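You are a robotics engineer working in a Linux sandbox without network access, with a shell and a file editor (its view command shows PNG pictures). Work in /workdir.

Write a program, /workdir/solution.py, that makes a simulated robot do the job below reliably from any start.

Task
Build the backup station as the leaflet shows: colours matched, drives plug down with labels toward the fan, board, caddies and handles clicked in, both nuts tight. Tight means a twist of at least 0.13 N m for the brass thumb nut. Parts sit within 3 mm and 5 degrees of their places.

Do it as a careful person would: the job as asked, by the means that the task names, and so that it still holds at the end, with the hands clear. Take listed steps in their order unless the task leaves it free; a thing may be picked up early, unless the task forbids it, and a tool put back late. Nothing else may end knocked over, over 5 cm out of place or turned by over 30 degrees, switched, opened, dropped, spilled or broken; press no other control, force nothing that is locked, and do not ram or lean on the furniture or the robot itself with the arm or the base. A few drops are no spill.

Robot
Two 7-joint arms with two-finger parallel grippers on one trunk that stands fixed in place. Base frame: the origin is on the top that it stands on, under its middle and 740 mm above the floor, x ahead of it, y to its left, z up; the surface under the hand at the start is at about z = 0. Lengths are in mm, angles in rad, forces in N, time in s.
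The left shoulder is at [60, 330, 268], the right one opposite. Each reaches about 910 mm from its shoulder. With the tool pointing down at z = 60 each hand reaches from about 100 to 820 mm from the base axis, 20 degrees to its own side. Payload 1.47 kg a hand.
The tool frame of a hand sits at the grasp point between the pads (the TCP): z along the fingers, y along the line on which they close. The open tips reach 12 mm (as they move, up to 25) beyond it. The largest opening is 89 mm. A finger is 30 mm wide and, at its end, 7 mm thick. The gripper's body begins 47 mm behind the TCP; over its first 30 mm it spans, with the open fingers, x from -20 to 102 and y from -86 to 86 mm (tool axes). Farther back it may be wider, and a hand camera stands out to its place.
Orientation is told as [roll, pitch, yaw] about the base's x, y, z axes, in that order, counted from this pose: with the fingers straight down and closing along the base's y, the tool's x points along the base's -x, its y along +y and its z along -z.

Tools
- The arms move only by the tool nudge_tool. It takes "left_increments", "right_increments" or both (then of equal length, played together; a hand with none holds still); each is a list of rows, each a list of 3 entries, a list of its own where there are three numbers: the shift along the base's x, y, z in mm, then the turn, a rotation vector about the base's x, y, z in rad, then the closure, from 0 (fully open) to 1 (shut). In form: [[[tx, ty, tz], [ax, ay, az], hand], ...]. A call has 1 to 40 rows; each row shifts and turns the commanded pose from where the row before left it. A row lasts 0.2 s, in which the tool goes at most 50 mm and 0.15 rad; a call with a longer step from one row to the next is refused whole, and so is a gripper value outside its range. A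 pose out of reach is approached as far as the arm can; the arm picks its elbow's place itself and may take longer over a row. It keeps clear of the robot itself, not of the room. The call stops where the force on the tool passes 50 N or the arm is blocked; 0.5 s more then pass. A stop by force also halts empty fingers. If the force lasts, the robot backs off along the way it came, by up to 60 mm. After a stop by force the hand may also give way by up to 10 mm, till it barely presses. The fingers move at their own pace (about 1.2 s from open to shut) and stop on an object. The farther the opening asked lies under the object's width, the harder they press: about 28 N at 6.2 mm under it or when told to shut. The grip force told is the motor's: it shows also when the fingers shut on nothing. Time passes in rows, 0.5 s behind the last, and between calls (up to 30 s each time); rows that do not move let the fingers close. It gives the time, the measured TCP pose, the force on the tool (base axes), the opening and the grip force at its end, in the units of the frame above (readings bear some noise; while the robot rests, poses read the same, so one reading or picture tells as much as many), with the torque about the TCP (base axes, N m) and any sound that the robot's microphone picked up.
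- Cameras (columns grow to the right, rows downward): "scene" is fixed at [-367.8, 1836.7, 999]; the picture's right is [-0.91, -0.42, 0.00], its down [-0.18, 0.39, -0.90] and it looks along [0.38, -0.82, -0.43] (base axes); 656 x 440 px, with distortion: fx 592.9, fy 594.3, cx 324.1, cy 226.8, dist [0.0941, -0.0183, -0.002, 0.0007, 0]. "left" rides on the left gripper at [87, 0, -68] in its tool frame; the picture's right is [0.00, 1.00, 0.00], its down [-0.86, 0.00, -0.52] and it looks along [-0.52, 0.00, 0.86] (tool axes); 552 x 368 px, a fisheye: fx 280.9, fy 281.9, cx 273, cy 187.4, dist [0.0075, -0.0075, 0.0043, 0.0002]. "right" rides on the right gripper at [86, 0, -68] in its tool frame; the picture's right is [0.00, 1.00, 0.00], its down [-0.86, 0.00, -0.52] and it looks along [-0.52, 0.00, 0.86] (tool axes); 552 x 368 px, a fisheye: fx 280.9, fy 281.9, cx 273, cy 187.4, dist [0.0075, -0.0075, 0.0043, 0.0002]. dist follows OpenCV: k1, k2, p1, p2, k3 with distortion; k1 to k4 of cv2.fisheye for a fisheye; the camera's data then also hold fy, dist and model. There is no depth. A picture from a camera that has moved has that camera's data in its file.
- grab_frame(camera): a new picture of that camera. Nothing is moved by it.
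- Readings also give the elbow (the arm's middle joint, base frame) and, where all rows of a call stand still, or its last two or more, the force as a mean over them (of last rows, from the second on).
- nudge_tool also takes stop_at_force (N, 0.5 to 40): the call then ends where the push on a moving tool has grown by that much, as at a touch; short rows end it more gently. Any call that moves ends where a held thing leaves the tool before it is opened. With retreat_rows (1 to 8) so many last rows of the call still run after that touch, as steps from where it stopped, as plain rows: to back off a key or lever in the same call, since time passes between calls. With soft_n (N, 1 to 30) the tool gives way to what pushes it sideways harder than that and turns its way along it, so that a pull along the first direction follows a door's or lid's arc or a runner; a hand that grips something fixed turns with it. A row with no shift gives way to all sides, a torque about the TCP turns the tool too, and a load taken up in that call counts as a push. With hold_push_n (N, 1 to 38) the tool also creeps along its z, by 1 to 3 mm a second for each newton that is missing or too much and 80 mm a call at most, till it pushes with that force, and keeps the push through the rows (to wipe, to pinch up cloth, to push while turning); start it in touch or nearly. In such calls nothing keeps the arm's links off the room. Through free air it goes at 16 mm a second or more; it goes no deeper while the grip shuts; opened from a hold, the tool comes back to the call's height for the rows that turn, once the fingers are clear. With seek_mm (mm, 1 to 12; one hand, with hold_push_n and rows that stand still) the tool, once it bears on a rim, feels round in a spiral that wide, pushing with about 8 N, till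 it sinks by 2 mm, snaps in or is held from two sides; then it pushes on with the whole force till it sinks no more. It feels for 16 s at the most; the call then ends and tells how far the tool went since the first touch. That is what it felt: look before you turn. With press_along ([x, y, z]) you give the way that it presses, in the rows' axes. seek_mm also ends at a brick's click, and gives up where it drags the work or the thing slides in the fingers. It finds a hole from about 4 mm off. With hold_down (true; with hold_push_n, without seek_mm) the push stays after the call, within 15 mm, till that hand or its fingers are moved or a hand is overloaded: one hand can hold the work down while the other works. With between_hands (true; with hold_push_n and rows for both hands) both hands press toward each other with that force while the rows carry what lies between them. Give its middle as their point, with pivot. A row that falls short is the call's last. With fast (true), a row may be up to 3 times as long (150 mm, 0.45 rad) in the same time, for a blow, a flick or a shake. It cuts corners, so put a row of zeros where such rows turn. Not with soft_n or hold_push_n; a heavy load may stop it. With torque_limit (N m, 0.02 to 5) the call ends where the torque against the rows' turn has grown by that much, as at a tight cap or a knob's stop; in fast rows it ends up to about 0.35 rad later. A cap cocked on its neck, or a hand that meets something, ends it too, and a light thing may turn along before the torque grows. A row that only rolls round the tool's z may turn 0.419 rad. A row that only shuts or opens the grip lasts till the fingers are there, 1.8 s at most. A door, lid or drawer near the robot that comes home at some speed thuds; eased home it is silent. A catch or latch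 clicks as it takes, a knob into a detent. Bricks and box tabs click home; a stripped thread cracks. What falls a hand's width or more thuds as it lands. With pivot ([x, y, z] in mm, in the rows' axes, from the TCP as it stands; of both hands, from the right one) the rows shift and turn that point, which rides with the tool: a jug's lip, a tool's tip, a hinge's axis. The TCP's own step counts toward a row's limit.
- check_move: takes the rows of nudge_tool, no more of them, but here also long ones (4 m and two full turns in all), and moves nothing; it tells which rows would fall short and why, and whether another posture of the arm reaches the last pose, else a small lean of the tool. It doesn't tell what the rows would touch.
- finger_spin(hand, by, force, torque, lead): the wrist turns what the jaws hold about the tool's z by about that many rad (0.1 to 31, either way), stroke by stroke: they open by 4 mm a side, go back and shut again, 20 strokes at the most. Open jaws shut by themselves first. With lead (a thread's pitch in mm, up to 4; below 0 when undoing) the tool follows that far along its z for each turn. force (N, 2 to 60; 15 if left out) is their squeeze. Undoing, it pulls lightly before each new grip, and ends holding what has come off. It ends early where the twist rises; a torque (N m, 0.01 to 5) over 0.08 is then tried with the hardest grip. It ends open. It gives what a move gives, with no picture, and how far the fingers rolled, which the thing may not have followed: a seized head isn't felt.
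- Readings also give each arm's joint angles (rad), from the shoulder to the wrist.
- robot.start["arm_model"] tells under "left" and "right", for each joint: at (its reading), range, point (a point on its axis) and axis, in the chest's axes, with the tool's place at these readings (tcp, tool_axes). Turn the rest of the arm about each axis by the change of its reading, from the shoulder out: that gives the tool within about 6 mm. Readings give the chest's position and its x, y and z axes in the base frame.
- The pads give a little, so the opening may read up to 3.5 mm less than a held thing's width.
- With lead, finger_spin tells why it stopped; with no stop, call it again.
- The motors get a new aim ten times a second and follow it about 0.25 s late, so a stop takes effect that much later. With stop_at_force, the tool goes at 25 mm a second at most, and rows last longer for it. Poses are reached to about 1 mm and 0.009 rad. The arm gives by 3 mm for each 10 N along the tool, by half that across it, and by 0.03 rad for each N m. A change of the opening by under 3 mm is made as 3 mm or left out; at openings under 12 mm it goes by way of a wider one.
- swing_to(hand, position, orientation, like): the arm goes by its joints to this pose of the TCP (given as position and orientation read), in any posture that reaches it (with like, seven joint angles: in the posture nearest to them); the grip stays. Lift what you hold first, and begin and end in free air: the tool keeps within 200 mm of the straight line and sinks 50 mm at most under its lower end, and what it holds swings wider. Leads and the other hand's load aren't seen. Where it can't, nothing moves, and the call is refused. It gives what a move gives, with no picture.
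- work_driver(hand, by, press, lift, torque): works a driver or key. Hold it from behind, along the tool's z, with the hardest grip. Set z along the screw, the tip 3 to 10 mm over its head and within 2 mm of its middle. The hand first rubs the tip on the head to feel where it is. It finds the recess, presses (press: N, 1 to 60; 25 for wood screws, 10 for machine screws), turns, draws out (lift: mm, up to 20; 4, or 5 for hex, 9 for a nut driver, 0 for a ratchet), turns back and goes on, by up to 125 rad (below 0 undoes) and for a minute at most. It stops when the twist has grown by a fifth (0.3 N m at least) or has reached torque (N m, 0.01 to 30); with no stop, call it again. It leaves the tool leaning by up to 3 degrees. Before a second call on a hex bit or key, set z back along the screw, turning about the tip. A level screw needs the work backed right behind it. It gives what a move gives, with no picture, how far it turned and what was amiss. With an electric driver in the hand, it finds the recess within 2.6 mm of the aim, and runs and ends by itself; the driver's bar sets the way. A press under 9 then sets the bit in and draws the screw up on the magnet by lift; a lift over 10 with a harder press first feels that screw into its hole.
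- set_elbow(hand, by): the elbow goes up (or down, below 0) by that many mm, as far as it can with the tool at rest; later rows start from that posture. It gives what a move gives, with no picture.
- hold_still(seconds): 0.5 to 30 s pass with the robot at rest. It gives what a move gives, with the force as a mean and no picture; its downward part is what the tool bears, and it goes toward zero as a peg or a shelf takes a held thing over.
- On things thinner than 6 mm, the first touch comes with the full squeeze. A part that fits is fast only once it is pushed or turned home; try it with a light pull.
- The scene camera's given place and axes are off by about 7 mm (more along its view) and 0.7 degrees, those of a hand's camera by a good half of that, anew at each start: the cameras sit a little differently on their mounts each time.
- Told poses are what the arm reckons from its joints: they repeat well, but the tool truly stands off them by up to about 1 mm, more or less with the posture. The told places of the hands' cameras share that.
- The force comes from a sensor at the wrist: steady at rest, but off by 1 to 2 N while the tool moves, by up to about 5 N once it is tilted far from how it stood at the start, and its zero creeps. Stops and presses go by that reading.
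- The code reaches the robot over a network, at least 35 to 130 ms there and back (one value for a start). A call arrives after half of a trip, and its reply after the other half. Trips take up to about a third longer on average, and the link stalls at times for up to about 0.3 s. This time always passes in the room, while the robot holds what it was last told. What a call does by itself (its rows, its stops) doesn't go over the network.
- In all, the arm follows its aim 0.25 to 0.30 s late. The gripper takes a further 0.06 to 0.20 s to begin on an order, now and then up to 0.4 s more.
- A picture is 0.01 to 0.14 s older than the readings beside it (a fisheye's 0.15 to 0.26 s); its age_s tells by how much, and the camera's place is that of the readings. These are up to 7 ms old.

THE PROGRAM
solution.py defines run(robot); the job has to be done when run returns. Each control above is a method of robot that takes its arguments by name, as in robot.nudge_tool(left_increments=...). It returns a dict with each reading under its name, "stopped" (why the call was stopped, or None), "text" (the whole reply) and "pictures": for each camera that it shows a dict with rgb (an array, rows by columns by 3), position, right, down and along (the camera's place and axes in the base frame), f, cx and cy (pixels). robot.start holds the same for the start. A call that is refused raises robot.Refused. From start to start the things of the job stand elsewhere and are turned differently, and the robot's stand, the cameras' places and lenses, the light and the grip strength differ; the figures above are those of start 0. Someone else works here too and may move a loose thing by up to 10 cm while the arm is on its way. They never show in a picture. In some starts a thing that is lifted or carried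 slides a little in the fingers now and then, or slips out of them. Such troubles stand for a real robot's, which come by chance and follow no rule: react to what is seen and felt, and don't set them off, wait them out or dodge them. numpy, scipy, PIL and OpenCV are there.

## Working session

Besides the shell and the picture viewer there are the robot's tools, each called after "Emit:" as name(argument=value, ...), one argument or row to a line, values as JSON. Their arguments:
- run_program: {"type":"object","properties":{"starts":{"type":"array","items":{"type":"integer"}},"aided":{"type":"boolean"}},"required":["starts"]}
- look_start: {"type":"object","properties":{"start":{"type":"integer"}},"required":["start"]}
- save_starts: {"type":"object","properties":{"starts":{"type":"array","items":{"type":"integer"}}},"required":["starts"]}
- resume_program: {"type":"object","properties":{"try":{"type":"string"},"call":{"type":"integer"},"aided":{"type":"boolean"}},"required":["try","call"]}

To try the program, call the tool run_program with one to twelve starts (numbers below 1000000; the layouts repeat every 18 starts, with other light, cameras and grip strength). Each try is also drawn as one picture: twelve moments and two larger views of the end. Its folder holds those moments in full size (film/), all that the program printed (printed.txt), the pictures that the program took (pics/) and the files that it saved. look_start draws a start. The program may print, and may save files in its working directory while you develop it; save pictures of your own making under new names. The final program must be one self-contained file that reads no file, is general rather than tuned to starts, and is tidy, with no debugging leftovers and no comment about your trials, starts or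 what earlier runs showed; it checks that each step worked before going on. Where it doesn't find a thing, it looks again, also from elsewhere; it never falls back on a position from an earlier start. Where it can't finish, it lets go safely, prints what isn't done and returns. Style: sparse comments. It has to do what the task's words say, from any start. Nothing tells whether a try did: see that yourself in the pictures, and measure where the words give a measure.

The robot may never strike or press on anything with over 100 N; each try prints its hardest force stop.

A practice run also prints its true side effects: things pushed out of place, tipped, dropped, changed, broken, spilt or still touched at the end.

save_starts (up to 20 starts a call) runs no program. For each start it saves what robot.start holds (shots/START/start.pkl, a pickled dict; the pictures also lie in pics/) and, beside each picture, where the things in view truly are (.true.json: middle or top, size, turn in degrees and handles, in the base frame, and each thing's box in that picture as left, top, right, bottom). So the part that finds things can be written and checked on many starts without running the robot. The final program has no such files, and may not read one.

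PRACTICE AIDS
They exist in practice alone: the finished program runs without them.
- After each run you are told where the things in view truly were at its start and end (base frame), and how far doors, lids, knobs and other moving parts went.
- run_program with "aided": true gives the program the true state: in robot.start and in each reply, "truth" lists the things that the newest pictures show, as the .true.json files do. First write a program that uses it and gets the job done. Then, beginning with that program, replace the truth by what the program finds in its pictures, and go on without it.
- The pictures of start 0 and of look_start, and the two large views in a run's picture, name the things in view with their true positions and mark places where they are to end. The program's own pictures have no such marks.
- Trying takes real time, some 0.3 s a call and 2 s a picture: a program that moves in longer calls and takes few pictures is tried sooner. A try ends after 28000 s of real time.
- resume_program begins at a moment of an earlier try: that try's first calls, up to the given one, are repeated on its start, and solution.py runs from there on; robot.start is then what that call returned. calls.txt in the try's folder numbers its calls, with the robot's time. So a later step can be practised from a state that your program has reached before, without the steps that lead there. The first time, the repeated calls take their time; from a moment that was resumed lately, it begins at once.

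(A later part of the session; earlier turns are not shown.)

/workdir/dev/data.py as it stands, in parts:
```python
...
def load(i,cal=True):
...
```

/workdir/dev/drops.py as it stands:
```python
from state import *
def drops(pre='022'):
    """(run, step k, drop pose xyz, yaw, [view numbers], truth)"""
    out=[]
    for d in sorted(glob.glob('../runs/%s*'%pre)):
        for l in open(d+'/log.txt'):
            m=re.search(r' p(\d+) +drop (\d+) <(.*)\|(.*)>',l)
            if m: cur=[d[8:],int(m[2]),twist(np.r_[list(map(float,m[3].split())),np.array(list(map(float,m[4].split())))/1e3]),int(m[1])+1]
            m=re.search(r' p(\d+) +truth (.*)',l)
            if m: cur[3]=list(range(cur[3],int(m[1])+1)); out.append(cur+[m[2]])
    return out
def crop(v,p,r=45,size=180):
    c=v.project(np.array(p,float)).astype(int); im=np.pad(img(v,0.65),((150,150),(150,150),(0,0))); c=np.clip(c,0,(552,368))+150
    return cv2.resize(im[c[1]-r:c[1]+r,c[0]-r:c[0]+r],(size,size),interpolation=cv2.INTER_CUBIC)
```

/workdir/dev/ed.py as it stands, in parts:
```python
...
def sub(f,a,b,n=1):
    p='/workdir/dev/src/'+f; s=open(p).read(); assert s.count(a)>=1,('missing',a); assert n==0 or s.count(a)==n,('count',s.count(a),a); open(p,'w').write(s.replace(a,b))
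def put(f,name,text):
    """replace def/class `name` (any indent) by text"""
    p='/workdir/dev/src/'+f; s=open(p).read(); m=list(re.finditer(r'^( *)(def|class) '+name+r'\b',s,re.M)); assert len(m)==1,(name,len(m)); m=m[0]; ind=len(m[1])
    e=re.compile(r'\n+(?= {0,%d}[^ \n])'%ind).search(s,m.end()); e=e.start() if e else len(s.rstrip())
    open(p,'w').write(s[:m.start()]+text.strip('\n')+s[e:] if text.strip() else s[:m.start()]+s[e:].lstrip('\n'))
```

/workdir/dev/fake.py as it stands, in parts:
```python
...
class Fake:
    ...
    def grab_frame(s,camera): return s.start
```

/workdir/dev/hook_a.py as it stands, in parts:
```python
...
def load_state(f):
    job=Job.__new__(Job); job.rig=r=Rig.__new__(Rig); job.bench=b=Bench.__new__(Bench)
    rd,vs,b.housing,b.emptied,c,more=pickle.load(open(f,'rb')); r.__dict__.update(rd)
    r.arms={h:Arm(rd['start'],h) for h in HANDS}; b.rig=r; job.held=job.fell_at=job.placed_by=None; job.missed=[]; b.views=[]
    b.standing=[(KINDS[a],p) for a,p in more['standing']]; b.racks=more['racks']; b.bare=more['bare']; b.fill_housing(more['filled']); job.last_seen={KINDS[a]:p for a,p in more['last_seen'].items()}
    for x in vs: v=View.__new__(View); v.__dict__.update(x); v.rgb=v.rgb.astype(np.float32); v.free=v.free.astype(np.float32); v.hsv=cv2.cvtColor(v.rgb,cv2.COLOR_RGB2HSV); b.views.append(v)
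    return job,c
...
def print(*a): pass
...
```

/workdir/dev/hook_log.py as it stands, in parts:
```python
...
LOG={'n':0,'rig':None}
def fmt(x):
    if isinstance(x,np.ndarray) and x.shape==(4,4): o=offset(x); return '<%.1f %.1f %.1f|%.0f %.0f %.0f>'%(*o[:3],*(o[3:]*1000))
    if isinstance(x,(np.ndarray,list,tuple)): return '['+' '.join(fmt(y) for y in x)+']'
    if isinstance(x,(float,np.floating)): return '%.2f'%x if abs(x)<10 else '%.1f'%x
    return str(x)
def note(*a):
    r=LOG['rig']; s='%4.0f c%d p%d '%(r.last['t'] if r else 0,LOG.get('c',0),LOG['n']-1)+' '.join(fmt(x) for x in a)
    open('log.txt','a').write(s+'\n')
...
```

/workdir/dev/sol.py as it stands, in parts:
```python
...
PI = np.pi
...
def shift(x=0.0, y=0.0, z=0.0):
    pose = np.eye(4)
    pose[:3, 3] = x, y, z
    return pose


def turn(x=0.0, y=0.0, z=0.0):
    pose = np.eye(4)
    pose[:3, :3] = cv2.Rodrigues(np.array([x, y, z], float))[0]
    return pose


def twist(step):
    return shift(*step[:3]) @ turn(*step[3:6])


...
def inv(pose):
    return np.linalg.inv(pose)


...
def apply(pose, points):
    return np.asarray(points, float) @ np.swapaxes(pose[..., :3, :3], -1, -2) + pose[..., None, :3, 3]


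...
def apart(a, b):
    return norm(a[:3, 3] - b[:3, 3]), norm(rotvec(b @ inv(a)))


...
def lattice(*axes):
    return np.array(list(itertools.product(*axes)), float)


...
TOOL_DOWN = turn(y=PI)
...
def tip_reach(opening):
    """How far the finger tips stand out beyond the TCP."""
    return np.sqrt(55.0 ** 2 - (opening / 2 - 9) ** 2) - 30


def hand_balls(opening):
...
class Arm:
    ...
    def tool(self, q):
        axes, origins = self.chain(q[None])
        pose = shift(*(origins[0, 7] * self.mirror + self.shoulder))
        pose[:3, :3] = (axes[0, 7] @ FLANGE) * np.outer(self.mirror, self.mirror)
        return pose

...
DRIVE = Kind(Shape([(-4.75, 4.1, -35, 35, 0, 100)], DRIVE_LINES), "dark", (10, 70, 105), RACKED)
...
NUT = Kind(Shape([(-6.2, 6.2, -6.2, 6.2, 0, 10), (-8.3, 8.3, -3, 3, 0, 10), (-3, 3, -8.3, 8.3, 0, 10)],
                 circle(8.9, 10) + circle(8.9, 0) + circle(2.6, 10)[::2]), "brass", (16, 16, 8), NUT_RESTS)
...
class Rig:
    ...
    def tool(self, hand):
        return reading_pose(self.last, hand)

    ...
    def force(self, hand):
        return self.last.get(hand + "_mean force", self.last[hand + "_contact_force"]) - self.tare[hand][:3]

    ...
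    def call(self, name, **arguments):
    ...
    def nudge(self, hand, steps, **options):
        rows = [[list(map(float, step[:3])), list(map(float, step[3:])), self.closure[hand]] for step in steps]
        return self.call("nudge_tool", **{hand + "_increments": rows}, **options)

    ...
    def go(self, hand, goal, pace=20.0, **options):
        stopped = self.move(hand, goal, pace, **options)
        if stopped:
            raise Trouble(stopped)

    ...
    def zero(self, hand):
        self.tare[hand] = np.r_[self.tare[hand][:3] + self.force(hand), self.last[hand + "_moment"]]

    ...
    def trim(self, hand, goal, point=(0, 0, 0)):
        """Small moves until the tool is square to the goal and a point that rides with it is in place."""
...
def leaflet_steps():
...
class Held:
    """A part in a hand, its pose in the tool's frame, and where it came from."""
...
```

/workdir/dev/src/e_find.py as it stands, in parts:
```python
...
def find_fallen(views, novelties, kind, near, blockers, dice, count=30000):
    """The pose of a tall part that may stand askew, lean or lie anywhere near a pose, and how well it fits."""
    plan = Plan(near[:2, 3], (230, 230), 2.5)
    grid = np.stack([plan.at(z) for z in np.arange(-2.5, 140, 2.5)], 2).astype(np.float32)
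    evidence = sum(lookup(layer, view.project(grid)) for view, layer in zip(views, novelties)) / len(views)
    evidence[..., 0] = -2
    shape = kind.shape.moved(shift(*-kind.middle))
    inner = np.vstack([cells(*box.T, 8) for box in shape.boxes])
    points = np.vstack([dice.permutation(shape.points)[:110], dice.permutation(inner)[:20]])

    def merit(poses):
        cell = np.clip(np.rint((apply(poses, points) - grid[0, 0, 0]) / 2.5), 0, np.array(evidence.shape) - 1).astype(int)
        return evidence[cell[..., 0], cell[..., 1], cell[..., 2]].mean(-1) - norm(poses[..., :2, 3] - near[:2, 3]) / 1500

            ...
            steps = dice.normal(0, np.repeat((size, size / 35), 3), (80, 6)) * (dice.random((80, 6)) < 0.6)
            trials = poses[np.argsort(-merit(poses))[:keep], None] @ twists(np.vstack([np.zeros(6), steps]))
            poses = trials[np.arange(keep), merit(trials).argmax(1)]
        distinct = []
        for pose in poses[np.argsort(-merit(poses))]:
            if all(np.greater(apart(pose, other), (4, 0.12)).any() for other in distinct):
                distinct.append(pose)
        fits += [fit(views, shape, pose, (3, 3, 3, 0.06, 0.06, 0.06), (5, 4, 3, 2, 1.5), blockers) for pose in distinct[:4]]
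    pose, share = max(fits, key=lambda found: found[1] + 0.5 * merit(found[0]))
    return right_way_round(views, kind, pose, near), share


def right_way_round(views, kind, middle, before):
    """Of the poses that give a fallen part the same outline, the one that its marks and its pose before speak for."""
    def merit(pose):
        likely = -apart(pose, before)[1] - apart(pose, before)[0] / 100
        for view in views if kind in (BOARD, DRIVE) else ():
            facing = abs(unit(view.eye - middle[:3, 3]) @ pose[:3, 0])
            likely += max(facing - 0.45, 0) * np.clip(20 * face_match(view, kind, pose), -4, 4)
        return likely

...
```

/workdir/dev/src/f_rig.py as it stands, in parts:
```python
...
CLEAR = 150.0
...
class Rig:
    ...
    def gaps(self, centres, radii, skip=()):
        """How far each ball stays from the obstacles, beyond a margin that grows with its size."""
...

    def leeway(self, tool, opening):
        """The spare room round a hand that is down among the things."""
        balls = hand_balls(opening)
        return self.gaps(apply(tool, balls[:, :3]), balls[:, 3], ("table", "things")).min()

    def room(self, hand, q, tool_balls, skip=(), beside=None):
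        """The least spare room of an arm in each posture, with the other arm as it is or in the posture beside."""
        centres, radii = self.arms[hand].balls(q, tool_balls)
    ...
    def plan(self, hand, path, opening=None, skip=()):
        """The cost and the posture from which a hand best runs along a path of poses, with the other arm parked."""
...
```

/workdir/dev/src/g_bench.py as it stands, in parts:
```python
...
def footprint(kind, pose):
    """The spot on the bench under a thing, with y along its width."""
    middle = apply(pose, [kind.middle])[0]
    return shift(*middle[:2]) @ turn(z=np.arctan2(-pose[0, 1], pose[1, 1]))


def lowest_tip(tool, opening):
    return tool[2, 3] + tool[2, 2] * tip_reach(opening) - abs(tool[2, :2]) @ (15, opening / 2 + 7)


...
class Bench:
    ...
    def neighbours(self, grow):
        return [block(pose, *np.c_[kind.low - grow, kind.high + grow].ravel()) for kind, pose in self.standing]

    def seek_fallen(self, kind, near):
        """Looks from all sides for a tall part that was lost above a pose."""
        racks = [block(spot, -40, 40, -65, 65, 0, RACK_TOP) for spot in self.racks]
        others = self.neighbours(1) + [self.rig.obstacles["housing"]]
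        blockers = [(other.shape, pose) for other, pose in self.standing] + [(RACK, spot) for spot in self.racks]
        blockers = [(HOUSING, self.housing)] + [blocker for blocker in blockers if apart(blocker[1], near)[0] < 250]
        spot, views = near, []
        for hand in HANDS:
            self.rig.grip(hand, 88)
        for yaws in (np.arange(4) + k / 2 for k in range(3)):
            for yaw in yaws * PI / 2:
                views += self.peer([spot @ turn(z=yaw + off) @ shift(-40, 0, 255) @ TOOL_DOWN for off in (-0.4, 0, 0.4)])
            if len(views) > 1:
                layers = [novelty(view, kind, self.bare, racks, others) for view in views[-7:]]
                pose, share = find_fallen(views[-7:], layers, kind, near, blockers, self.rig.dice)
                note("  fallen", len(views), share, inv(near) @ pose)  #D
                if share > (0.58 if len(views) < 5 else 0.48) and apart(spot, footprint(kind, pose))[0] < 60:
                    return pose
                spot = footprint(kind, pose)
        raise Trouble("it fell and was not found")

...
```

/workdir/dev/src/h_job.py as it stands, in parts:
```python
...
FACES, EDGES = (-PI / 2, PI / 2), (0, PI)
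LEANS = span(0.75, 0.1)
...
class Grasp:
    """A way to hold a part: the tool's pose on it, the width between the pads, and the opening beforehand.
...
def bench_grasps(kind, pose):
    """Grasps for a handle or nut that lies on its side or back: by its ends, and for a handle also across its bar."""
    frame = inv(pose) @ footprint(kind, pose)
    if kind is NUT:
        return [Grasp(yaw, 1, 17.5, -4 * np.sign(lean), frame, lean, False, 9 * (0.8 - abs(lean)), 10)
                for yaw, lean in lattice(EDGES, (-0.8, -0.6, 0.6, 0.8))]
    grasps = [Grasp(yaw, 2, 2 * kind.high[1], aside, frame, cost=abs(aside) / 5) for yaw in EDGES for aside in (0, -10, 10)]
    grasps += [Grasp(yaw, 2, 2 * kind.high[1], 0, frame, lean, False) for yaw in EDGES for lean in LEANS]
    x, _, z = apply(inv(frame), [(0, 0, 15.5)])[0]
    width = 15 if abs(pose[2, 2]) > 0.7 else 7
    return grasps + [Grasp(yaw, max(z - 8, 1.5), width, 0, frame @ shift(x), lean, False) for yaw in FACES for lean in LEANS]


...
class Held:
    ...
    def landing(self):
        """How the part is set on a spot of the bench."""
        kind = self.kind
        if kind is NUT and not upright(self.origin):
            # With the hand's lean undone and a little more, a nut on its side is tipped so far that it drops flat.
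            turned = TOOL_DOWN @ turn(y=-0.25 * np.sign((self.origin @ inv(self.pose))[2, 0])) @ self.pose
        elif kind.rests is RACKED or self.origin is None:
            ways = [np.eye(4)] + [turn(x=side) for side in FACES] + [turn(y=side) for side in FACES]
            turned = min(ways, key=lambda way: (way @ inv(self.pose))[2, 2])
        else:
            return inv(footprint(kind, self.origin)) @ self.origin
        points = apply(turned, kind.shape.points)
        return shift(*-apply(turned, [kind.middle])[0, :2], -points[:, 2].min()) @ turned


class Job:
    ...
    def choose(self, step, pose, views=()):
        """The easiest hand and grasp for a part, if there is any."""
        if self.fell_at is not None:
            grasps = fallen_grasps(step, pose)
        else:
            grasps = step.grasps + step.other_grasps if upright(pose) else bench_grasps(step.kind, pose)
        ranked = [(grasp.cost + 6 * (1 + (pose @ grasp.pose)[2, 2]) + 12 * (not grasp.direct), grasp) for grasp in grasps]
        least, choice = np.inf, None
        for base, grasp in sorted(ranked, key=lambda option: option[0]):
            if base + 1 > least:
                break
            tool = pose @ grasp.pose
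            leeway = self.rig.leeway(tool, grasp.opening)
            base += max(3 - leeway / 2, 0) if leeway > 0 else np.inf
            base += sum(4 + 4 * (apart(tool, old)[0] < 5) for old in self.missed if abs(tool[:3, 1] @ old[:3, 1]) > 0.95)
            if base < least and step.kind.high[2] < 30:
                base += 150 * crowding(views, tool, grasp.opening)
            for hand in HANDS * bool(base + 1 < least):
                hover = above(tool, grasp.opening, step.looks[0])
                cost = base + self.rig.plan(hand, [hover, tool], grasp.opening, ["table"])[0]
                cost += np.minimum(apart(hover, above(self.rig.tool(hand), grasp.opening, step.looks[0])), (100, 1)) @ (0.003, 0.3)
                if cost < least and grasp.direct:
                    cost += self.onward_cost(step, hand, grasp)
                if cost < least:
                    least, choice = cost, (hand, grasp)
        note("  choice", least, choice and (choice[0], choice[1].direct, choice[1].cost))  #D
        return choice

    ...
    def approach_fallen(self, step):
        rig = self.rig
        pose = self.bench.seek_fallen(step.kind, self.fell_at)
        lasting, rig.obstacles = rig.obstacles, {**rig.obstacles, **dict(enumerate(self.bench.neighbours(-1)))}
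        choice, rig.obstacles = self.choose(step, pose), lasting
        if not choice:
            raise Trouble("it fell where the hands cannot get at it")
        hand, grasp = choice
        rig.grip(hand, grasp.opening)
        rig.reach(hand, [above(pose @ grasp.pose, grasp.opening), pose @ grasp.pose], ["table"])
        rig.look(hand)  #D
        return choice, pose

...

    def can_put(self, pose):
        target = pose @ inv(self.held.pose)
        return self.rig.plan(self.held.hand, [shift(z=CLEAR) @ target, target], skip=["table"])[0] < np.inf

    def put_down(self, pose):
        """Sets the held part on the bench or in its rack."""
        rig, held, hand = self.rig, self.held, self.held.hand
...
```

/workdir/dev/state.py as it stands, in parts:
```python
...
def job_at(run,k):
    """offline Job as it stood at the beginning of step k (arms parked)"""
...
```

```bash
cd /workdir/dev; ./st 023_start106 'in the green' 110 | grep -E 'p12[27] (housing|down)'; cat > t.py <<'EOF'
from drops import *
R=Run('023_start106'); v=R[128]; pickle.dump(v.extra,open('/workdir/dev/x.pkl','wb'))
EOF
./py t.py; cat > hook_x.py <<'EOF'
def run(robot):
    job,c=load_state('/workdir/runs/023_start106/state8.pkl'); r=job.rig; r.robot=robot; r.last=robot.start; LOG['rig']=r
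    H,(tk,po)=pickle.load(open('/workdir/dev/x.pkl','rb')); S=leaflet_steps()[8]; h='left'; r.closure[h]=1.0
    job.held=Held(h,DRIVE,S.grasps[0],tk,None); job.held.pose=po; home=H@S.seats[0]; LOG['extra']=lambda:(H,r.tool(h)@po)
    def n(s): note(s,inv(home)@r.tool(h)@po,r.force(h)@H[:3,:3],(r.last[h+'_moment']-r.tare[h][3:])@H[:3,:3])
    goal=shift(z=92)@home@inv(po); r.go(h,goal,10); r.trim(h,goal,po[:3,3]); r.call('hold_still',seconds=0.5); r.zero(h); n('over')
    t=robot.grab_frame(camera='left').get('truth') or []
    note([(x['name'],x['centre'],x.get('yaw'),x.get('tilt')) for x in (t if isinstance(t,list) else t['things']) if 'drive' in x['name'] or x['name']=='green caddy'],apply(r.tool(h)@po,[(0,0,50)]))
    for k in range(12):
        r.nudge(h,[(0,0,-2,0,0,0)]+[np.zeros(6)]*2); n('down')
        if r.force(h)[2]>9: break
    u,v=H[:3,0],H[:3,1]
    for name,s in (('yaw+',np.r_[0,0,0,0,0,.02]),('yaw-',np.r_[0,0,0,0,0,-.04]),('yaw0',np.r_[0,0,0,0,0,.02]),('u+',np.r_[u*1.5,0,0,0]),('u-',np.r_[-u*3,0,0,0]),('u0',np.r_[u*1.5,0,0,0]),('v+',np.r_[v*1.5,0,0,0]),('v-',np.r_[-v*3,0,0,0]),('v0',np.r_[v*1.5,0,0,0])):
        r.nudge(h,[s]+[np.zeros(6)]*2); n(name)
    for k in range(5):
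        r.nudge(h,[(0,0,-3,0,0,0)]+[np.zeros(6)]*2); n('down')
        if r.force(h)[2]>18: break
    for k in range(5):
        r.nudge(h,[(0,0,4,0,0,0)]+[np.zeros(6)]*2); n('up')
EOF
./mk hook_log.py hook_a.py hook_x.py
```

```text
c715 p122 housing 0.92 <0.2 -0.2 -0.2|0 -0 1>
c775 p122 down <-1.2 1.3 72.6|21 -7 -6> [1.8 -1.0 11.2]
c791 p127 housing 0.92 <-0.2 -0.0 -0.2|0 -0 1>
c808 p127 down <0.5 -0.1 70.8|4 -2 -15> [1.3 -1.6 11.3]
```

Emit:
resume_program(
  try="023_start106",
  call=791,
  aided=true,
)

```text
start 106: the program ran to its end; ended at 1189 s after 37 calls; force stops 0; side effects: wn drive is still touched; wn drive is still touched; picture: runs/024_start106/film.png
truly, at the start (base frame, mm): backup station housing middle [403.0, -47.0, 68.0], turned -94.0 degrees; backup drive middle [442.0, 277.0, 56.0], turned -102.0 degrees; backup drive middle [433.0, 240.0, 56.0], turned 78.0 degrees; backup drive middle [425.0, 202.0, 56.0], turned 78.0 degrees; backup drive middle [417.0, 165.0, 56.0], turned -102.0 degrees; case fan middle [408.0, 122.0, 46.0], turned -102.0 degrees; dust filter middle [328.0, -474.0, 55.0], turned -101.0 degrees; station lid middle [190.0, -70.0, 21.0], turned -142.0 degrees; red caddy middle [361.0, -308.0, 52.0], turned -101.0 degrees; red caddy handle middle [275.0, 185.0, 8.0], turned 101.0 degrees; yellow caddy middle [343.0, -396.0, 52.0], turned -101.0 degrees; yellow caddy handle middle [573.0, 256.0, 8.0], turned -140.0 degrees; green caddy middle [369.0, -264.0, 52.0], turned -101.0 degrees; green caddy handle middle [310.0, 327.0, 8.0], turned -119.0 degrees; blue caddy middle [352.0, -352.0, 52.0], turned -101.0 degrees; blue caddy handle middle [239.0, 98.0, 8.0], turned -100.0 degrees
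truly, at the end (base frame, mm): backup station housing middle [403.0, -47.0, 68.0], turned -94.0 degrees; backup drive middle [440.0, 275.0, 56.0], turned -102.0 degrees; backup drive middle [403.0, -52.0, 141.0], turned -95.0 degrees; backup drive middle [405.0, -24.0, 145.0], turned -95.0 degrees; backup drive middle [401.0, -79.0, 64.0], turned -94.0 degrees; case fan middle [399.0, -109.0, 64.0], turned -95.0 degrees; dust filter middle [397.0, -131.0, 59.0], turned 86.0 degrees; station lid middle [190.0, -70.0, 21.0], turned -142.0 degrees; red caddy middle [408.0, 5.0, 56.0], turned -94.0 degrees; red caddy handle middle [275.0, 185.0, 8.0], turned 101.0 degrees; yellow caddy middle [405.0, -23.0, 56.0], turned -94.0 degrees; yellow caddy handle middle [573.0, 256.0, 8.0], turned -140.0 degrees; green caddy middle [403.0, -51.0, 56.0], turned -94.0 degrees; green caddy handle middle [310.0, 327.0, 8.0], turned -119.0 degrees; blue caddy middle [401.0, -79.0, 56.0], turned -94.0 degrees; blue caddy handle middle [239.0, 98.0, 8.0], turned -100.0 degrees
```

```bash
cd /workdir/dev; cat > e.py <<'EOF'
from ed import *
sub('h_job.py','''            leeway = self.rig.leeway(tool, grasp.opening)
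''','''            leeway = self.rig.leeway(tool, grasp.opening)
            if self.fell_at is not None and self.rig.leeway(tool, max(grasp.width - 8, 0)) < 0:
                continue
''')
sub('h_job.py','self.bench.neighbours(-1)','self.bench.neighbours((0.5, -0.5, 0))')
put('f_rig.py','leeway','''
    def leeway(self, tool, opening):
        """The spare room round a hand that is down among the things."""
        balls = hand_balls(opening)
        centres, radii = apply(tool, balls[:, :3]), balls[:, 3]
        return min(self.gaps(centres, radii, ("table", "things")).min(), (centres[:, 2] - radii - 3)[radii > 8].min())
''')
sub('h_job.py','''        return [Grasp(yaw, 1, 17.5, -4 * np.sign(lean), frame, lean, False, 9 * (0.8 - abs(lean)), 10)
                for yaw, lean in lattice(EDGES, (-0.8, -0.6, 0.6, 0.8))]
''','''        return [Grasp(yaw, 1, 17.5, -4 * np.sign(lean) or -8, frame, lean, False, spare=11) for yaw, lean in lattice(EDGES, LEANS)]
''')
sub('h_job.py','''            # With the hand's lean undone and a little more, a nut on its side is tipped so far that it drops flat.
            turned = TOOL_DOWN @ turn(y=-0.25 * np.sign((self.origin @ inv(self.pose))[2, 0])) @ self.pose
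''','''            # The hand changes its lean so much that a nut taken on its side drops flat.
            lean = (self.origin @ inv(self.pose))[2, 0]
            turned = TOOL_DOWN @ turn(y=0.9 if abs(lean) < 0.06 else -0.25 * np.sign(lean)) @ self.pose
''')
put('h_job.py','can_put','''
    def can_put(self, pose):
        rig, hand, target = self.rig, self.held.hand, pose @ inv(self.held.pose)
        return (rig.leeway(target, self.held.width + 10) > 0
                and rig.plan(hand, [shift(z=CLEAR) @ target, target], skip=["table"])[0] < np.inf)
''')
sub('g_bench.py','''                if share > (0.58 if len(views) < 5 else 0.48) and apart(spot, footprint(kind, pose))[0] < 60:
                    return pose
                spot = footprint(kind, pose)
''','''                if share > (0.58 if len(views) < 5 else 0.52) and apart(spot, footprint(kind, pose))[0] < 60:
                    return pose
                if share > 0.45:
                    spot = footprint(kind, pose)
''')
sub('g_bench.py','find_fallen(views[-7:], layers, kind, near, blockers, self.rig.dice)','find_fallen(views[-7:], layers, kind, spot, blockers, self.rig.dice)\n                pose = right_way_round(views[-7:], kind, middle, near)')
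sub('g_bench.py','pose, share = find_fallen','middle, share = find_fallen')
sub('e_find.py','''    pose, share = max(fits, key=lambda found: found[1] + 0.5 * merit(found[0]))
    return right_way_round(views, kind, pose, near), share
''','''    return max(fits, key=lambda found: found[1] + 0.5 * merit(found[0]))
''')
sub('e_find.py','"""The pose of a tall part that may stand askew','"""The pose of the middle of a tall part that may stand askew')
EOF
./py e.py; ./mk hook_log.py hook_a.py; cat > t.py <<'EOF'
from state import *
j=job_at('023_start105',17); p=twist(np.r_[250.6,-202.4,8.4,-.402,1.533,.402]); S=leaflet_steps()
h,g=j.choose(S[17],p); j.held=H=Held(h,NUT,g,inv(g.pose),p); L=H.landing()
print('nut in tool',fmt(apply(H.pose,[NUT.middle])[0]-(0,0,tip_reach(17))),'lean',(p@g.pose)[2,0].round(2),'->',(L@g.pose)[2,0].round(2),'axis z',L[2,2].round(2),'tip',fmt(lowest_tip(L@g.pose,17)))
print([j.can_put(shift(240,60)@turn(z=a)@L) for a in np.arange(8)*PI/4])
EOF
./py t.py
```

```text
  choice 14.3 [right False 0.00]
nut in tool [-8.00 -0.00 -7.40] lean -0.0 -> 0.78 axis z -0.78 tip -0.65
[np.True_, np.True_, np.True_, False, np.False_, False, np.True_, np.False_]
```

Emit:
run_program(
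  starts=[108,110,111,112,113,115,117,118,120,122,124,125],
)

```text
start 108: the program ran to its end; ended at 2048 s after 1253 calls; force stops 0; side effects: none; picture: runs/025_start108/film.png
truly, at the start (base frame, mm): backup station housing middle [458.0, -16.0, 68.0], turned -98.0 degrees; backup drive middle [498.0, 317.0, 56.0], turned -94.0 degrees; backup drive middle [495.0, 279.0, 56.0], turned 86.0 degrees; backup drive middle [493.0, 241.0, 56.0], turned 86.0 degrees; backup drive middle [490.0, 204.0, 56.0], turned -94.0 degrees; case fan middle [487.0, 160.0, 46.0], turned -94.0 degrees; dust filter middle [384.0, -446.0, 55.0], turned -87.0 degrees; station lid middle [270.0, -6.0, 21.0], turned 24.0 degrees; red caddy middle [376.0, -278.0, 52.0], turned -87.0 degrees; red caddy handle middle [651.0, 238.0, 8.0], turned -12.0 degrees; yellow caddy middle [381.0, -367.0, 52.0], turned -87.0 degrees; yellow caddy handle middle [305.0, 356.0, 8.0], turned -132.0 degrees; green caddy middle [374.0, -233.0, 52.0], turned -87.0 degrees; green caddy handle middle [363.0, 141.0, 8.0], turned 107.0 degrees; blue caddy middle [378.0, -323.0, 52.0], turned -87.0 degrees; blue caddy handle middle [249.0, 212.0, 8.0], turned -137.0 degrees
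truly, at the end (base frame, mm): backup station housing middle [458.0, -17.0, 68.0], turned -98.0 degrees; station lid middle [457.0, -16.0, 121.0], turned 82.0 degrees; brass thumb nut middle [443.0, -120.0, 131.0], turned 124.0 degrees; brass thumb nut middle [473.0, 86.0, 131.0], turned -148.0 degrees; caddy rack middle [379.0, -341.0, 13.0], turned -87.0 degrees; locking pin middle [407.0, 501.0, 14.0], turned -97.0 degrees; white contact bridge middle [479.0, 493.0, 20.0], turned -97.0 degrees; blue contact bridge middle [484.0, 532.0, 20.0], turned -97.0 degrees; contact block middle [458.0, 556.0, 8.0], turned -97.0 degrees; drive rack middle [492.0, 237.0, 13.0], turned -94.0 degrees

start 110: the program ran to its end; ended at 1726 s after 1012 calls; force stops 0; side effects: none; picture: runs/025_start110/film.png
truly, at the start (base frame, mm): backup station housing middle [418.0, -93.0, 68.0], turned -106.0 degrees; backup drive middle [519.0, 235.0, 56.0], turned -99.0 degrees; backup drive middle [513.0, 197.0, 56.0], turned 81.0 degrees; backup drive middle [507.0, 160.0, 56.0], turned 81.0 degrees; backup drive middle [502.0, 122.0, 56.0], turned -99.0 degrees; case fan middle [495.0, 79.0, 46.0], turned -99.0 degrees; dust filter middle [356.0, -470.0, 55.0], turned -99.0 degrees; station lid middle [177.0, -114.0, 21.0], turned -146.0 degrees; red caddy middle [382.0, -303.0, 52.0], turned -99.0 degrees; red caddy handle middle [225.0, 40.0, 8.0], turned 107.0 degrees; yellow caddy middle [368.0, -392.0, 52.0], turned -99.0 degrees; yellow caddy handle middle [359.0, 283.0, 10.0], turned -97.0 degrees; green caddy middle [389.0, -259.0, 52.0], turned -99.0 degrees; green caddy handle middle [297.0, 140.0, 8.0], turned -7.0 degrees; blue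 caddy middle [375.0, -348.0, 52.0], turned -99.0 degrees; blue caddy handle middle [371.0, 72.0, 8.0], turned 163.0 degrees
truly, at the end (base frame, mm): backup station housing middle [418.0, -93.0, 68.0], turned -107.0 degrees; station lid middle [418.0, -94.0, 121.0], turned -107.0 degrees; brass thumb nut middle [389.0, -193.0, 131.0], turned -70.0 degrees; brass thumb nut middle [448.0, 6.0, 131.0], turned 169.0 degrees; caddy rack middle [372.0, -366.0, 13.0], turned -99.0 degrees; locking pin middle [437.0, 435.0, 14.0], turned -104.0 degrees; locking pin middle [446.0, 474.0, 14.0], turned -104.0 degrees; white contact bridge middle [507.0, 418.0, 20.0], turned -104.0 degrees; blue contact bridge middle [517.0, 456.0, 20.0], turned -104.0 degrees; contact block middle [495.0, 483.0, 8.0], turned -104.0 degrees

start 111: the program ran to its end; ended at 1777 s after 985 calls; force stops 0; side effects: none; picture: runs/025_start111/film.png
truly, at the start (base frame, mm): backup station housing middle [426.0, 80.0, 68.0], turned -73.0 degrees; backup drive middle [418.0, 429.0, 56.0], turned -88.0 degrees; backup drive middle [419.0, 391.0, 56.0], turned 92.0 degrees; backup drive middle [420.0, 353.0, 56.0], turned 92.0 degrees; backup drive middle [421.0, 315.0, 56.0], turned -88.0 degrees; case fan middle [423.0, 271.0, 46.0], turned -88.0 degrees; dust filter middle [501.0, -325.0, 55.0], turned -68.0 degrees; station lid middle [210.0, -4.0, 21.0], turned -134.0 degrees; red caddy middle [438.0, -168.0, 52.0], turned -68.0 degrees; red caddy handle middle [525.0, 229.0, 8.0], turned -171.0 degrees; yellow caddy middle [472.0, -252.0, 52.0], turned -68.0 degrees; yellow caddy handle middle [148.0, 218.0, 8.0], turned 127.0 degrees; green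 caddy middle [421.0, -127.0, 52.0], turned -68.0 degrees; green caddy handle middle [465.0, 567.0, 8.0], turned 60.0 degrees; blue caddy middle [455.0, -210.0, 52.0], turned -68.0 degrees; blue caddy handle middle [272.0, 212.0, 8.0], turned -70.0 degrees
truly, at the end (base frame, mm): backup station housing middle [424.0, 80.0, 68.0], turned -72.0 degrees; station lid middle [423.0, 81.0, 121.0], turned -72.0 degrees; brass thumb nut middle [455.0, -19.0, 131.0], turned -1.0 degrees; brass thumb nut middle [393.0, 180.0, 131.0], turned 156.0 degrees; locking pin middle [289.0, 588.0, 14.0], turned -83.0 degrees; drive rack middle [420.0, 349.0, 13.0], turned -88.0 degrees; white contact bridge middle [362.0, 596.0, 20.0], turned -83.0 degrees; caddy rack middle [461.0, -227.0, 13.0], turned -68.0 degrees; locking pin middle [285.0, 627.0, 14.0], turned -83.0 degrees; blue contact bridge middle [357.0, 636.0, 20.0], turned -83.0 degrees; white thermal switch middle [280.0, 667.0, 20.0], turned -83.0 degrees; contact block middle [327.0, 653.0, 8.0], turned -83.0 degrees; red contact bridge middle [352.0, 676.0, 20.0], turned -83.0 degrees; yellow fuse middle [275.0, 707.0, 20.0], turned -83.0 degrees; white contact bridge middle [348.0, 716.0, 20.0], turned -83.0 degrees

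start 112: the program ran to its end; ended at 1645 s after 888 calls; force stops 0; side effects: none; picture: runs/025_start112/film.png
truly, at the start (base frame, mm): backup station housing middle [481.0, -20.0, 68.0], turned -103.0 degrees; backup drive middle [481.0, 312.0, 56.0], turned -94.0 degrees; backup drive middle [478.0, 274.0, 56.0], turned 86.0 degrees; backup drive middle [475.0, 236.0, 56.0], turned 86.0 degrees; backup drive middle [473.0, 198.0, 56.0], turned -94.0 degrees; case fan middle [470.0, 154.0, 46.0], turned -94.0 degrees; dust filter middle [331.0, -425.0, 55.0], turned -103.0 degrees; station lid middle [290.0, 35.0, 21.0], turned 87.0 degrees; red caddy middle [368.0, -260.0, 52.0], turned -103.0 degrees; red caddy handle middle [195.0, 230.0, 8.0], turned -172.0 degrees; yellow caddy middle [348.0, -348.0, 52.0], turned -103.0 degrees; yellow caddy handle middle [244.0, 350.0, 8.0], turned -173.0 degrees; green caddy middle [378.0, -216.0, 52.0], turned -103.0 degrees; green caddy handle middle [359.0, 219.0, 10.0], turned -95.0 degrees; blue caddy middle [358.0, -304.0, 52.0], turned -103.0 degrees; blue caddy handle middle [360.0, 276.0, 10.0], turned -79.0 degrees
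truly, at the end (base frame, mm): backup station housing middle [481.0, -20.0, 68.0], turned -103.0 degrees; station lid middle [481.0, -20.0, 121.0], turned 77.0 degrees; brass thumb nut middle [505.0, 81.0, 131.0], turned -107.0 degrees; brass thumb nut middle [457.0, -121.0, 131.0], turned 19.0 degrees; caddy rack middle [354.0, -322.0, 13.0], turned -103.0 degrees; white contact bridge middle [440.0, 499.0, 20.0], turned -92.0 degrees; contact block middle [414.0, 560.0, 8.0], turned -92.0 degrees; drive rack middle [475.0, 232.0, 13.0], turned -94.0 degrees

start 113: the program ran to its end; ended at 1775 s after 1006 calls; force stops 0; side effects: none; picture: runs/025_start113/film.png
truly, at the start (base frame, mm): backup station housing middle [462.0, -34.0, 68.0], turned -98.0 degrees; backup drive middle [527.0, 304.0, 56.0], turned -99.0 degrees; backup drive middle [520.0, 266.0, 56.0], turned 81.0 degrees; backup drive middle [514.0, 229.0, 56.0], turned 81.0 degrees; backup drive middle [508.0, 192.0, 56.0], turned -99.0 degrees; case fan middle [501.0, 148.0, 46.0], turned -99.0 degrees; dust filter middle [415.0, -473.0, 55.0], turned -99.0 degrees; station lid middle [284.0, -24.0, 21.0], turned 119.0 degrees; red caddy middle [440.0, -306.0, 52.0], turned -99.0 degrees; red caddy handle middle [390.0, 162.0, 8.0], turned -165.0 degrees; yellow caddy middle [426.0, -395.0, 52.0], turned -99.0 degrees; yellow caddy handle middle [220.0, 227.0, 8.0], turned 154.0 degrees; green caddy middle [446.0, -261.0, 52.0], turned -99.0 degrees; green caddy handle middle [302.0, 142.0, 8.0], turned -120.0 degrees; blue caddy middle [433.0, -350.0, 52.0], turned -99.0 degrees; blue caddy handle middle [373.0, 295.0, 8.0], turned 45.0 degrees
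truly, at the end (base frame, mm): backup station housing middle [461.0, -34.0, 68.0], turned -98.0 degrees; station lid middle [461.0, -34.0, 121.0], turned 81.0 degrees; brass thumb nut middle [476.0, 69.0, 131.0], turned 178.0 degrees; brass thumb nut middle [446.0, -137.0, 131.0], turned 149.0 degrees; locking pin middle [409.0, 471.0, 14.0], turned -96.0 degrees; locking pin middle [413.0, 510.0, 14.0], turned -96.0 degrees; caddy rack middle [430.0, -368.0, 13.0], turned -99.0 degrees; white thermal switch middle [417.0, 550.0, 20.0], turned -96.0 degrees; white contact bridge middle [482.0, 463.0, 20.0], turned -96.0 degrees; yellow fuse middle [422.0, 590.0, 20.0], turned -96.0 degrees; blue contact bridge middle [486.0, 503.0, 20.0], turned -96.0 degrees; contact block middle [460.0, 525.0, 8.0], turned -96.0 degrees; red contact bridge middle [490.0, 542.0, 20.0], turned -96.0 degrees; white contact bridge middle [494.0, 582.0, 20.0], turned -96.0 degrees

start 115: the program ran to its end; ended at 1811 s after 1008 calls; force stops 0; side effects: none; picture: runs/025_start115/film.png
truly, at the start (base frame, mm): backup station housing middle [390.0, -96.0, 68.0], turned -92.0 degrees; backup drive middle [474.0, 274.0, 56.0], turned -104.0 degrees; backup drive middle [465.0, 237.0, 56.0], turned 76.0 degrees; backup drive middle [455.0, 201.0, 56.0], turned 76.0 degrees; backup drive middle [446.0, 164.0, 56.0], turned -104.0 degrees; case fan middle [435.0, 121.0, 46.0], turned -104.0 degrees; dust filter middle [323.0, -455.0, 55.0], turned -100.0 degrees; station lid middle [204.0, 99.0, 21.0], turned 165.0 degrees; red caddy middle [351.0, -289.0, 52.0], turned -100.0 degrees; red caddy handle middle [262.0, -121.0, 8.0], turned -153.0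 degrees; yellow caddy middle [336.0, -377.0, 52.0], turned -100.0 degrees; yellow caddy handle middle [278.0, 189.0, 10.0], turned -132.0 degrees; green caddy middle [359.0, -244.0, 52.0], turned -100.0 degrees; green caddy handle middle [235.0, 330.0, 8.0], turned 93.0 degrees; blue caddy middle [344.0, -333.0, 52.0], turned -100.0 degrees; blue caddy handle middle [311.0, 241.0, 10.0], turned -105.0 degrees
truly, at the end (base frame, mm): backup station housing middle [389.0, -96.0, 68.0], turned -92.0 degrees; station lid middle [389.0, -97.0, 121.0], turned 88.0 degrees; brass thumb nut middle [392.0, 8.0, 131.0], turned 95.0 degrees; brass thumb nut middle [386.0, -200.0, 131.0], turned -15.0 degrees; locking pin middle [358.0, 458.0, 14.0], turned -100.0 degrees; locking pin middle [365.0, 497.0, 14.0], turned -100.0 degrees; caddy rack middle [340.0, -351.0, 13.0], turned -100.0 degrees; white thermal switch middle [371.0, 537.0, 20.0], turned -100.0 degrees; white contact bridge middle [430.0, 446.0, 20.0], turned -100.0 degrees; blue contact bridge middle [436.0, 485.0, 20.0], turned -100.0 degrees; contact block middle [412.0, 509.0, 8.0], turned -100.0 degrees; yellow fuse middle [378.0, 576.0, 20.0], turned -100.0 degrees; red contact bridge middle [443.0, 524.0, 20.0], turned -100.0 degrees; white contact bridge middle [450.0, 564.0, 20.0], turned -100.0 degrees; drive rack middle [454.0, 197.0, 13.0], turned -104.0 degrees

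start 117: the program ran to its end; ended at 1693 s after 964 calls; force stops 0; side effects: none; picture: runs/025_start117/film.png
truly, at the start (base frame, mm): backup station housing middle [473.0, -23.0, 68.0], turned 99.0 degrees; backup drive middle [522.0, 310.0, 56.0], turned -88.0 degrees; backup drive middle [523.0, 272.0, 56.0], turned 92.0 degrees; backup drive middle [525.0, 234.0, 56.0], turned 92.0 degrees; backup drive middle [526.0, 196.0, 56.0], turned -88.0 degrees; case fan middle [528.0, 153.0, 46.0], turned -88.0 degrees; dust filter middle [439.0, -401.0, 55.0], turned -72.0 degrees; station lid middle [214.0, -42.0, 21.0], turned -104.0 degrees; red caddy middle [388.0, -240.0, 52.0], turned -72.0 degrees; red caddy handle middle [261.0, 226.0, 8.0], turned 65.0 degrees; yellow caddy middle [415.0, -326.0, 52.0], turned -72.0 degrees; yellow caddy handle middle [325.0, 150.0, 8.0], turned 106.0 degrees; green caddy middle [374.0, -197.0, 52.0], turned -72.0 degrees; green caddy handle middle [174.0, 315.0, 8.0], turned 139.0 degrees; blue caddy middle [402.0, -283.0, 52.0], turned -72.0 degrees; blue caddy handle middle [367.0, 252.0, 8.0], turned 104.0 degrees
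truly, at the end (base frame, mm): backup station housing middle [472.0, -24.0, 68.0], turned 99.0 degrees; station lid middle [473.0, -23.0, 121.0], turned -81.0 degrees; brass thumb nut middle [488.0, -126.0, 131.0], turned 139.0 degrees; brass thumb nut middle [456.0, 79.0, 131.0], turned 54.0 degrees; caddy rack middle [407.0, -300.0, 13.0], turned -72.0 degrees; locking pin middle [419.0, 495.0, 14.0], turned -96.0 degrees; locking pin middle [424.0, 535.0, 14.0], turned -96.0 degrees; white thermal switch middle [428.0, 575.0, 20.0], turned -96.0 degrees; white contact bridge middle [492.0, 488.0, 20.0], turned -96.0 degrees; blue contact bridge middle [496.0, 527.0, 20.0], turned -96.0 degrees; yellow fuse middle [433.0, 615.0, 20.0], turned -96.0 degrees; contact block middle [471.0, 550.0, 8.0], turned -96.0 degrees; red contact bridge middle [501.0, 567.0, 20.0], turned -96.0 degrees; white contact bridge middle [505.0, 607.0, 20.0], turned -96.0 degrees

start 118: the program ran to its end; ended at 2395 s after 1611 calls; force stops 0; side effects: none; picture: runs/025_start118/film.png
truly, at the start (base frame, mm): backup station housing middle [446.0, -23.0, 68.0], turned -96.0 degrees; backup drive middle [511.0, 345.0, 56.0], turned -96.0 degrees; backup drive middle [507.0, 307.0, 56.0], turned 84.0 degrees; backup drive middle [503.0, 270.0, 56.0], turned 84.0 degrees; backup drive middle [499.0, 232.0, 56.0], turned -96.0 degrees; case fan middle [494.0, 188.0, 46.0], turned -96.0 degrees; dust filter middle [408.0, -402.0, 55.0], turned -96.0 degrees; station lid middle [286.0, -54.0, 21.0], turned 75.0 degrees; red caddy middle [425.0, -233.0, 52.0], turned -96.0 degrees; red caddy handle middle [263.0, 218.0, 8.0], turned -48.0 degrees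; yellow caddy middle [416.0, -323.0, 52.0], turned -96.0 degrees; yellow caddy handle middle [241.0, 341.0, 8.0], turned 177.0 degrees; green caddy middle [429.0, -189.0, 52.0], turned -96.0 degrees; green caddy handle middle [282.0, 123.0, 8.0], turned 154.0 degrees; blue caddy middle [420.0, -278.0, 52.0], turned -96.0 degrees; blue caddy handle middle [363.0, 248.0, 8.0], turned -138.0 degrees
truly, at the end (base frame, mm): backup station housing middle [446.0, -23.0, 68.0], turned -96.0 degrees; station lid middle [445.0, -23.0, 121.0], turned 83.0 degrees; brass thumb nut middle [457.0, 81.0, 131.0], turned -30.0 degrees; brass thumb nut middle [518.0, -42.0, 5.0], turned -107.0 degrees; locking pin middle [394.0, 501.0, 14.0], turned -96.0 degrees; locking pin middle [399.0, 541.0, 14.0], turned -96.0 degrees; caddy rack middle [418.0, -296.0, 13.0], turned -96.0 degrees; white contact bridge middle [467.0, 493.0, 20.0], turned -96.0 degrees; white thermal switch middle [403.0, 581.0, 20.0], turned -96.0 degrees; blue contact bridge middle [471.0, 533.0, 20.0], turned -96.0 degrees; contact block middle [446.0, 556.0, 8.0], turned -96.0 degrees; yellow fuse middle [408.0, 621.0, 20.0], turned -96.0 degrees; red contact bridge middle [476.0, 573.0, 20.0], turned -96.0 degrees; white contact bridge middle [480.0, 613.0, 20.0], turned -96.0 degrees; drive rack middle [503.0, 266.0, 13.0], turned -96.0 degrees

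start 120: the program ran to its end; ended at 1820 s after 1024 calls; force stops 0; side effects: none; picture: runs/025_start120/film.png
truly, at the start (base frame, mm): backup station housing middle [429.0, 10.0, 68.0], turned -75.0 degrees; backup drive middle [357.0, 370.0, 56.0], turned -90.0 degrees; backup drive middle [357.0, 332.0, 56.0], turned 90.0 degrees; backup drive middle [357.0, 294.0, 56.0], turned 90.0 degrees; backup drive middle [357.0, 256.0, 56.0], turned -90.0 degrees; case fan middle [358.0, 212.0, 46.0], turned -90.0 degrees; dust filter middle [533.0, -350.0, 55.0], turned -84.0 degrees; station lid middle [299.0, 26.0, 21.0], turned -85.0 degrees; red caddy middle [515.0, -182.0, 52.0], turned -84.0 degrees; red caddy handle middle [126.0, 136.0, 8.0], turned -86.0 degrees; yellow caddy middle [524.0, -272.0, 52.0], turned -84.0 degrees; yellow caddy handle middle [217.0, 209.0, 8.0], turned 42.0 degrees; green caddy middle [510.0, -138.0, 52.0], turned -84.0 degrees; green caddy handle middle [194.0, 4.0, 8.0], turned 171.0 degrees; blue caddy middle [519.0, -227.0, 52.0], turned -84.0 degrees; blue caddy handle middle [114.0, 190.0, 8.0], turned 109.0 degrees
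truly, at the end (base frame, mm): backup station housing middle [428.0, 10.0, 68.0], turned -76.0 degrees; station lid middle [428.0, 11.0, 121.0], turned -76.0 degrees; brass thumb nut middle [454.0, -90.0, 131.0], turned 167.0 degrees; brass thumb nut middle [402.0, 111.0, 131.0], turned -20.0 degrees; white contact bridge middle [304.0, 533.0, 20.0], turned -79.0 degrees; locking pin middle [233.0, 520.0, 14.0], turned -79.0 degrees; blue contact bridge middle [297.0, 572.0, 20.0], turned -79.0 degrees; locking pin middle [225.0, 559.0, 14.0], turned -79.0 degrees; drive rack middle [357.0, 290.0, 13.0], turned -90.0 degrees; red contact bridge middle [290.0, 612.0, 20.0], turned -79.0 degrees; contact block middle [266.0, 587.0, 8.0], turned -79.0 degrees; white thermal switch middle [218.0, 598.0, 20.0], turned -79.0 degrees; white contact bridge middle [282.0, 651.0, 20.0], turned -79.0 degrees; yellow fuse middle [211.0, 638.0, 20.0], turned -79.0 degrees; caddy rack middle [521.0, -245.0, 13.0], turned -84.0 degrees

start 122: the program ran to its end; ended at 1735 s after 991 calls; force stops 0; side effects: none; picture: runs/025_start122/film.png
truly, at the start (base frame, mm): backup station housing middle [430.0, -62.0, 68.0], turned -108.0 degrees; backup drive middle [460.0, 307.0, 56.0], turned -102.0 degrees; backup drive middle [452.0, 270.0, 56.0], turned 78.0 degrees; backup drive middle [445.0, 233.0, 56.0], turned 78.0 degrees; backup drive middle [437.0, 196.0, 56.0], turned -102.0 degrees; case fan middle [428.0, 153.0, 46.0], turned -102.0 degrees; dust filter middle [362.0, -418.0, 55.0], turned -98.0 degrees; station lid middle [280.0, 2.0, 21.0], turned -98.0 degrees; red caddy middle [385.0, -251.0, 52.0], turned -98.0 degrees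; red caddy handle middle [299.0, 267.0, 8.0], turned -121.0 degrees; yellow caddy middle [373.0, -340.0, 52.0], turned -98.0 degrees; yellow caddy handle middle [322.0, 335.0, 8.0], turned -112.0 degrees; green caddy middle [392.0, -206.0, 52.0], turned -98.0 degrees; green caddy handle middle [300.0, 179.0, 8.0], turned -5.0 degrees; blue caddy middle [379.0, -295.0, 52.0], turned -98.0 degrees; blue caddy handle middle [131.0, -59.0, 8.0], turned -132.0 degrees
truly, at the end (base frame, mm): backup station housing middle [429.0, -64.0, 68.0], turned -108.0 degrees; station lid middle [428.0, -64.0, 121.0], turned -108.0 degrees; brass thumb nut middle [460.0, 36.0, 131.0], turned -2.0 degrees; brass thumb nut middle [397.0, -163.0, 131.0], turned -1.0 degrees; locking pin middle [369.0, 496.0, 14.0], turned -98.0 degrees; caddy rack middle [376.0, -313.0, 13.0], turned -98.0 degrees; locking pin middle [374.0, 536.0, 14.0], turned -98.0 degrees; white contact bridge middle [441.0, 486.0, 20.0], turned -98.0 degrees; white thermal switch middle [380.0, 575.0, 20.0], turned -98.0 degrees; blue contact bridge middle [447.0, 525.0, 20.0], turned -98.0 degrees; contact block middle [422.0, 549.0, 8.0], turned -98.0 degrees; yellow fuse middle [385.0, 615.0, 20.0], turned -98.0 degrees; red contact bridge middle [452.0, 565.0, 20.0], turned -98.0 degrees; white contact bridge middle [458.0, 605.0, 20.0], turned -98.0 degrees; drive rack middle [444.0, 229.0, 13.0], turned -102.0 degrees

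start 124: the program ran to its end; ended at 1750 s after 1004 calls; force stops 0; side effects: none; picture: runs/025_start124/film.png
truly, at the start (base frame, mm): backup station housing middle [403.0, -47.0, 68.0], turned -94.0 degrees; backup drive middle [442.0, 277.0, 56.0], turned -102.0 degrees; backup drive middle [433.0, 240.0, 56.0], turned 78.0 degrees; backup drive middle [425.0, 202.0, 56.0], turned 78.0 degrees; backup drive middle [417.0, 165.0, 56.0], turned -102.0 degrees; case fan middle [408.0, 122.0, 46.0], turned -102.0 degrees; dust filter middle [328.0, -474.0, 55.0], turned -101.0 degrees; station lid middle [190.0, -70.0, 21.0], turned -142.0 degrees; red caddy middle [361.0, -308.0, 52.0], turned -101.0 degrees; red caddy handle middle [275.0, 185.0, 8.0], turned 101.0 degrees; yellow caddy middle [343.0, -396.0, 52.0], turned -101.0 degrees; yellow caddy handle middle [573.0, 256.0, 8.0], turned -140.0 degrees; green caddy middle [369.0, -264.0, 52.0], turned -101.0 degrees; green caddy handle middle [310.0, 327.0, 8.0], turned -119.0 degrees; blue caddy middle [352.0, -352.0, 52.0], turned -101.0 degrees; blue caddy handle middle [239.0, 98.0, 8.0], turned -100.0 degrees
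truly, at the end (base frame, mm): backup station housing middle [403.0, -48.0, 68.0], turned -95.0 degrees; station lid middle [403.0, -48.0, 121.0], turned -96.0 degrees; brass thumb nut middle [394.0, -152.0, 131.0], turned -79.0 degrees; brass thumb nut middle [412.0, 55.0, 131.0], turned 118.0 degrees; locking pin middle [342.0, 466.0, 14.0], turned -97.0 degrees; locking pin middle [347.0, 505.0, 14.0], turned -97.0 degrees; caddy rack middle [349.0, -370.0, 13.0], turned -101.0 degrees; white contact bridge middle [414.0, 457.0, 20.0], turned -97.0 degrees; white thermal switch middle [351.0, 545.0, 20.0], turned -97.0 degrees; blue contact bridge middle [419.0, 497.0, 20.0], turned -97.0 degrees; contact block middle [394.0, 520.0, 8.0], turned -97.0 degrees; yellow fuse middle [356.0, 585.0, 20.0], turned -97.0 degrees; red contact bridge middle [424.0, 537.0, 20.0], turned -97.0 degrees; white contact bridge middle [429.0, 576.0, 20.0], turned -97.0 degrees; drive rack middle [424.0, 199.0, 13.0], turned -102.0 degrees

start 125: the program ran to its end; ended at 1750 s after 1029 calls; force stops 0; side effects: none; picture: runs/025_start125/film.png
truly, at the start (base frame, mm): backup station housing middle [483.0, -367.0, 68.0], turned 91.0 degrees; backup drive middle [492.0, -33.0, 56.0], turned -91.0 degrees; backup drive middle [492.0, -71.0, 56.0], turned 89.0 degrees; backup drive middle [491.0, -109.0, 56.0], turned 89.0 degrees; backup drive middle [491.0, -147.0, 56.0], turned -91.0 degrees; case fan middle [490.0, -191.0, 46.0], turned -91.0 degrees; dust filter middle [527.0, -744.0, 55.0], turned -85.0 degrees; station lid middle [342.0, -430.0, 21.0], turned -81.0 degrees; red caddy middle [513.0, -575.0, 52.0], turned -85.0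 degrees; red caddy handle middle [330.0, -179.0, 8.0], turned 36.0 degrees; yellow caddy middle [521.0, -665.0, 52.0], turned -85.0 degrees; yellow caddy handle middle [240.0, -58.0, 8.0], turned -30.0 degrees; green caddy middle [510.0, -530.0, 52.0], turned -85.0 degrees; green caddy handle middle [371.0, -73.0, 8.0], turned 104.0 degrees; blue caddy middle [517.0, -620.0, 52.0], turned -85.0 degrees; blue caddy handle middle [217.0, -261.0, 8.0], turned -148.0 degrees
truly, at the end (base frame, mm): backup station housing middle [481.0, -367.0, 68.0], turned 91.0 degrees; station lid middle [481.0, -367.0, 121.0], turned -89.0 degrees; brass thumb nut middle [482.0, -471.0, 131.0], turned -84.0 degrees; brass thumb nut middle [479.0, -263.0, 131.0], turned -2.0 degrees; battery lid middle [270.0, 457.0, 7.0], turned -86.0 degrees; yellow fuse middle [338.0, 239.0, 20.0], turned -88.0 degrees; white contact bridge middle [411.0, 242.0, 20.0], turned -88.0 degrees; white thermal switch middle [339.0, 199.0, 20.0], turned -88.0 degrees; red contact bridge middle [412.0, 202.0, 20.0], turned -88.0 degrees; locking pin middle [341.0, 159.0, 14.0], turned -88.0 degrees; contact block middle [385.0, 181.0, 8.0], turned -88.0 degrees; battery leaflet middle [649.0, 470.0, 133.0], turned -88.0 degrees
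```

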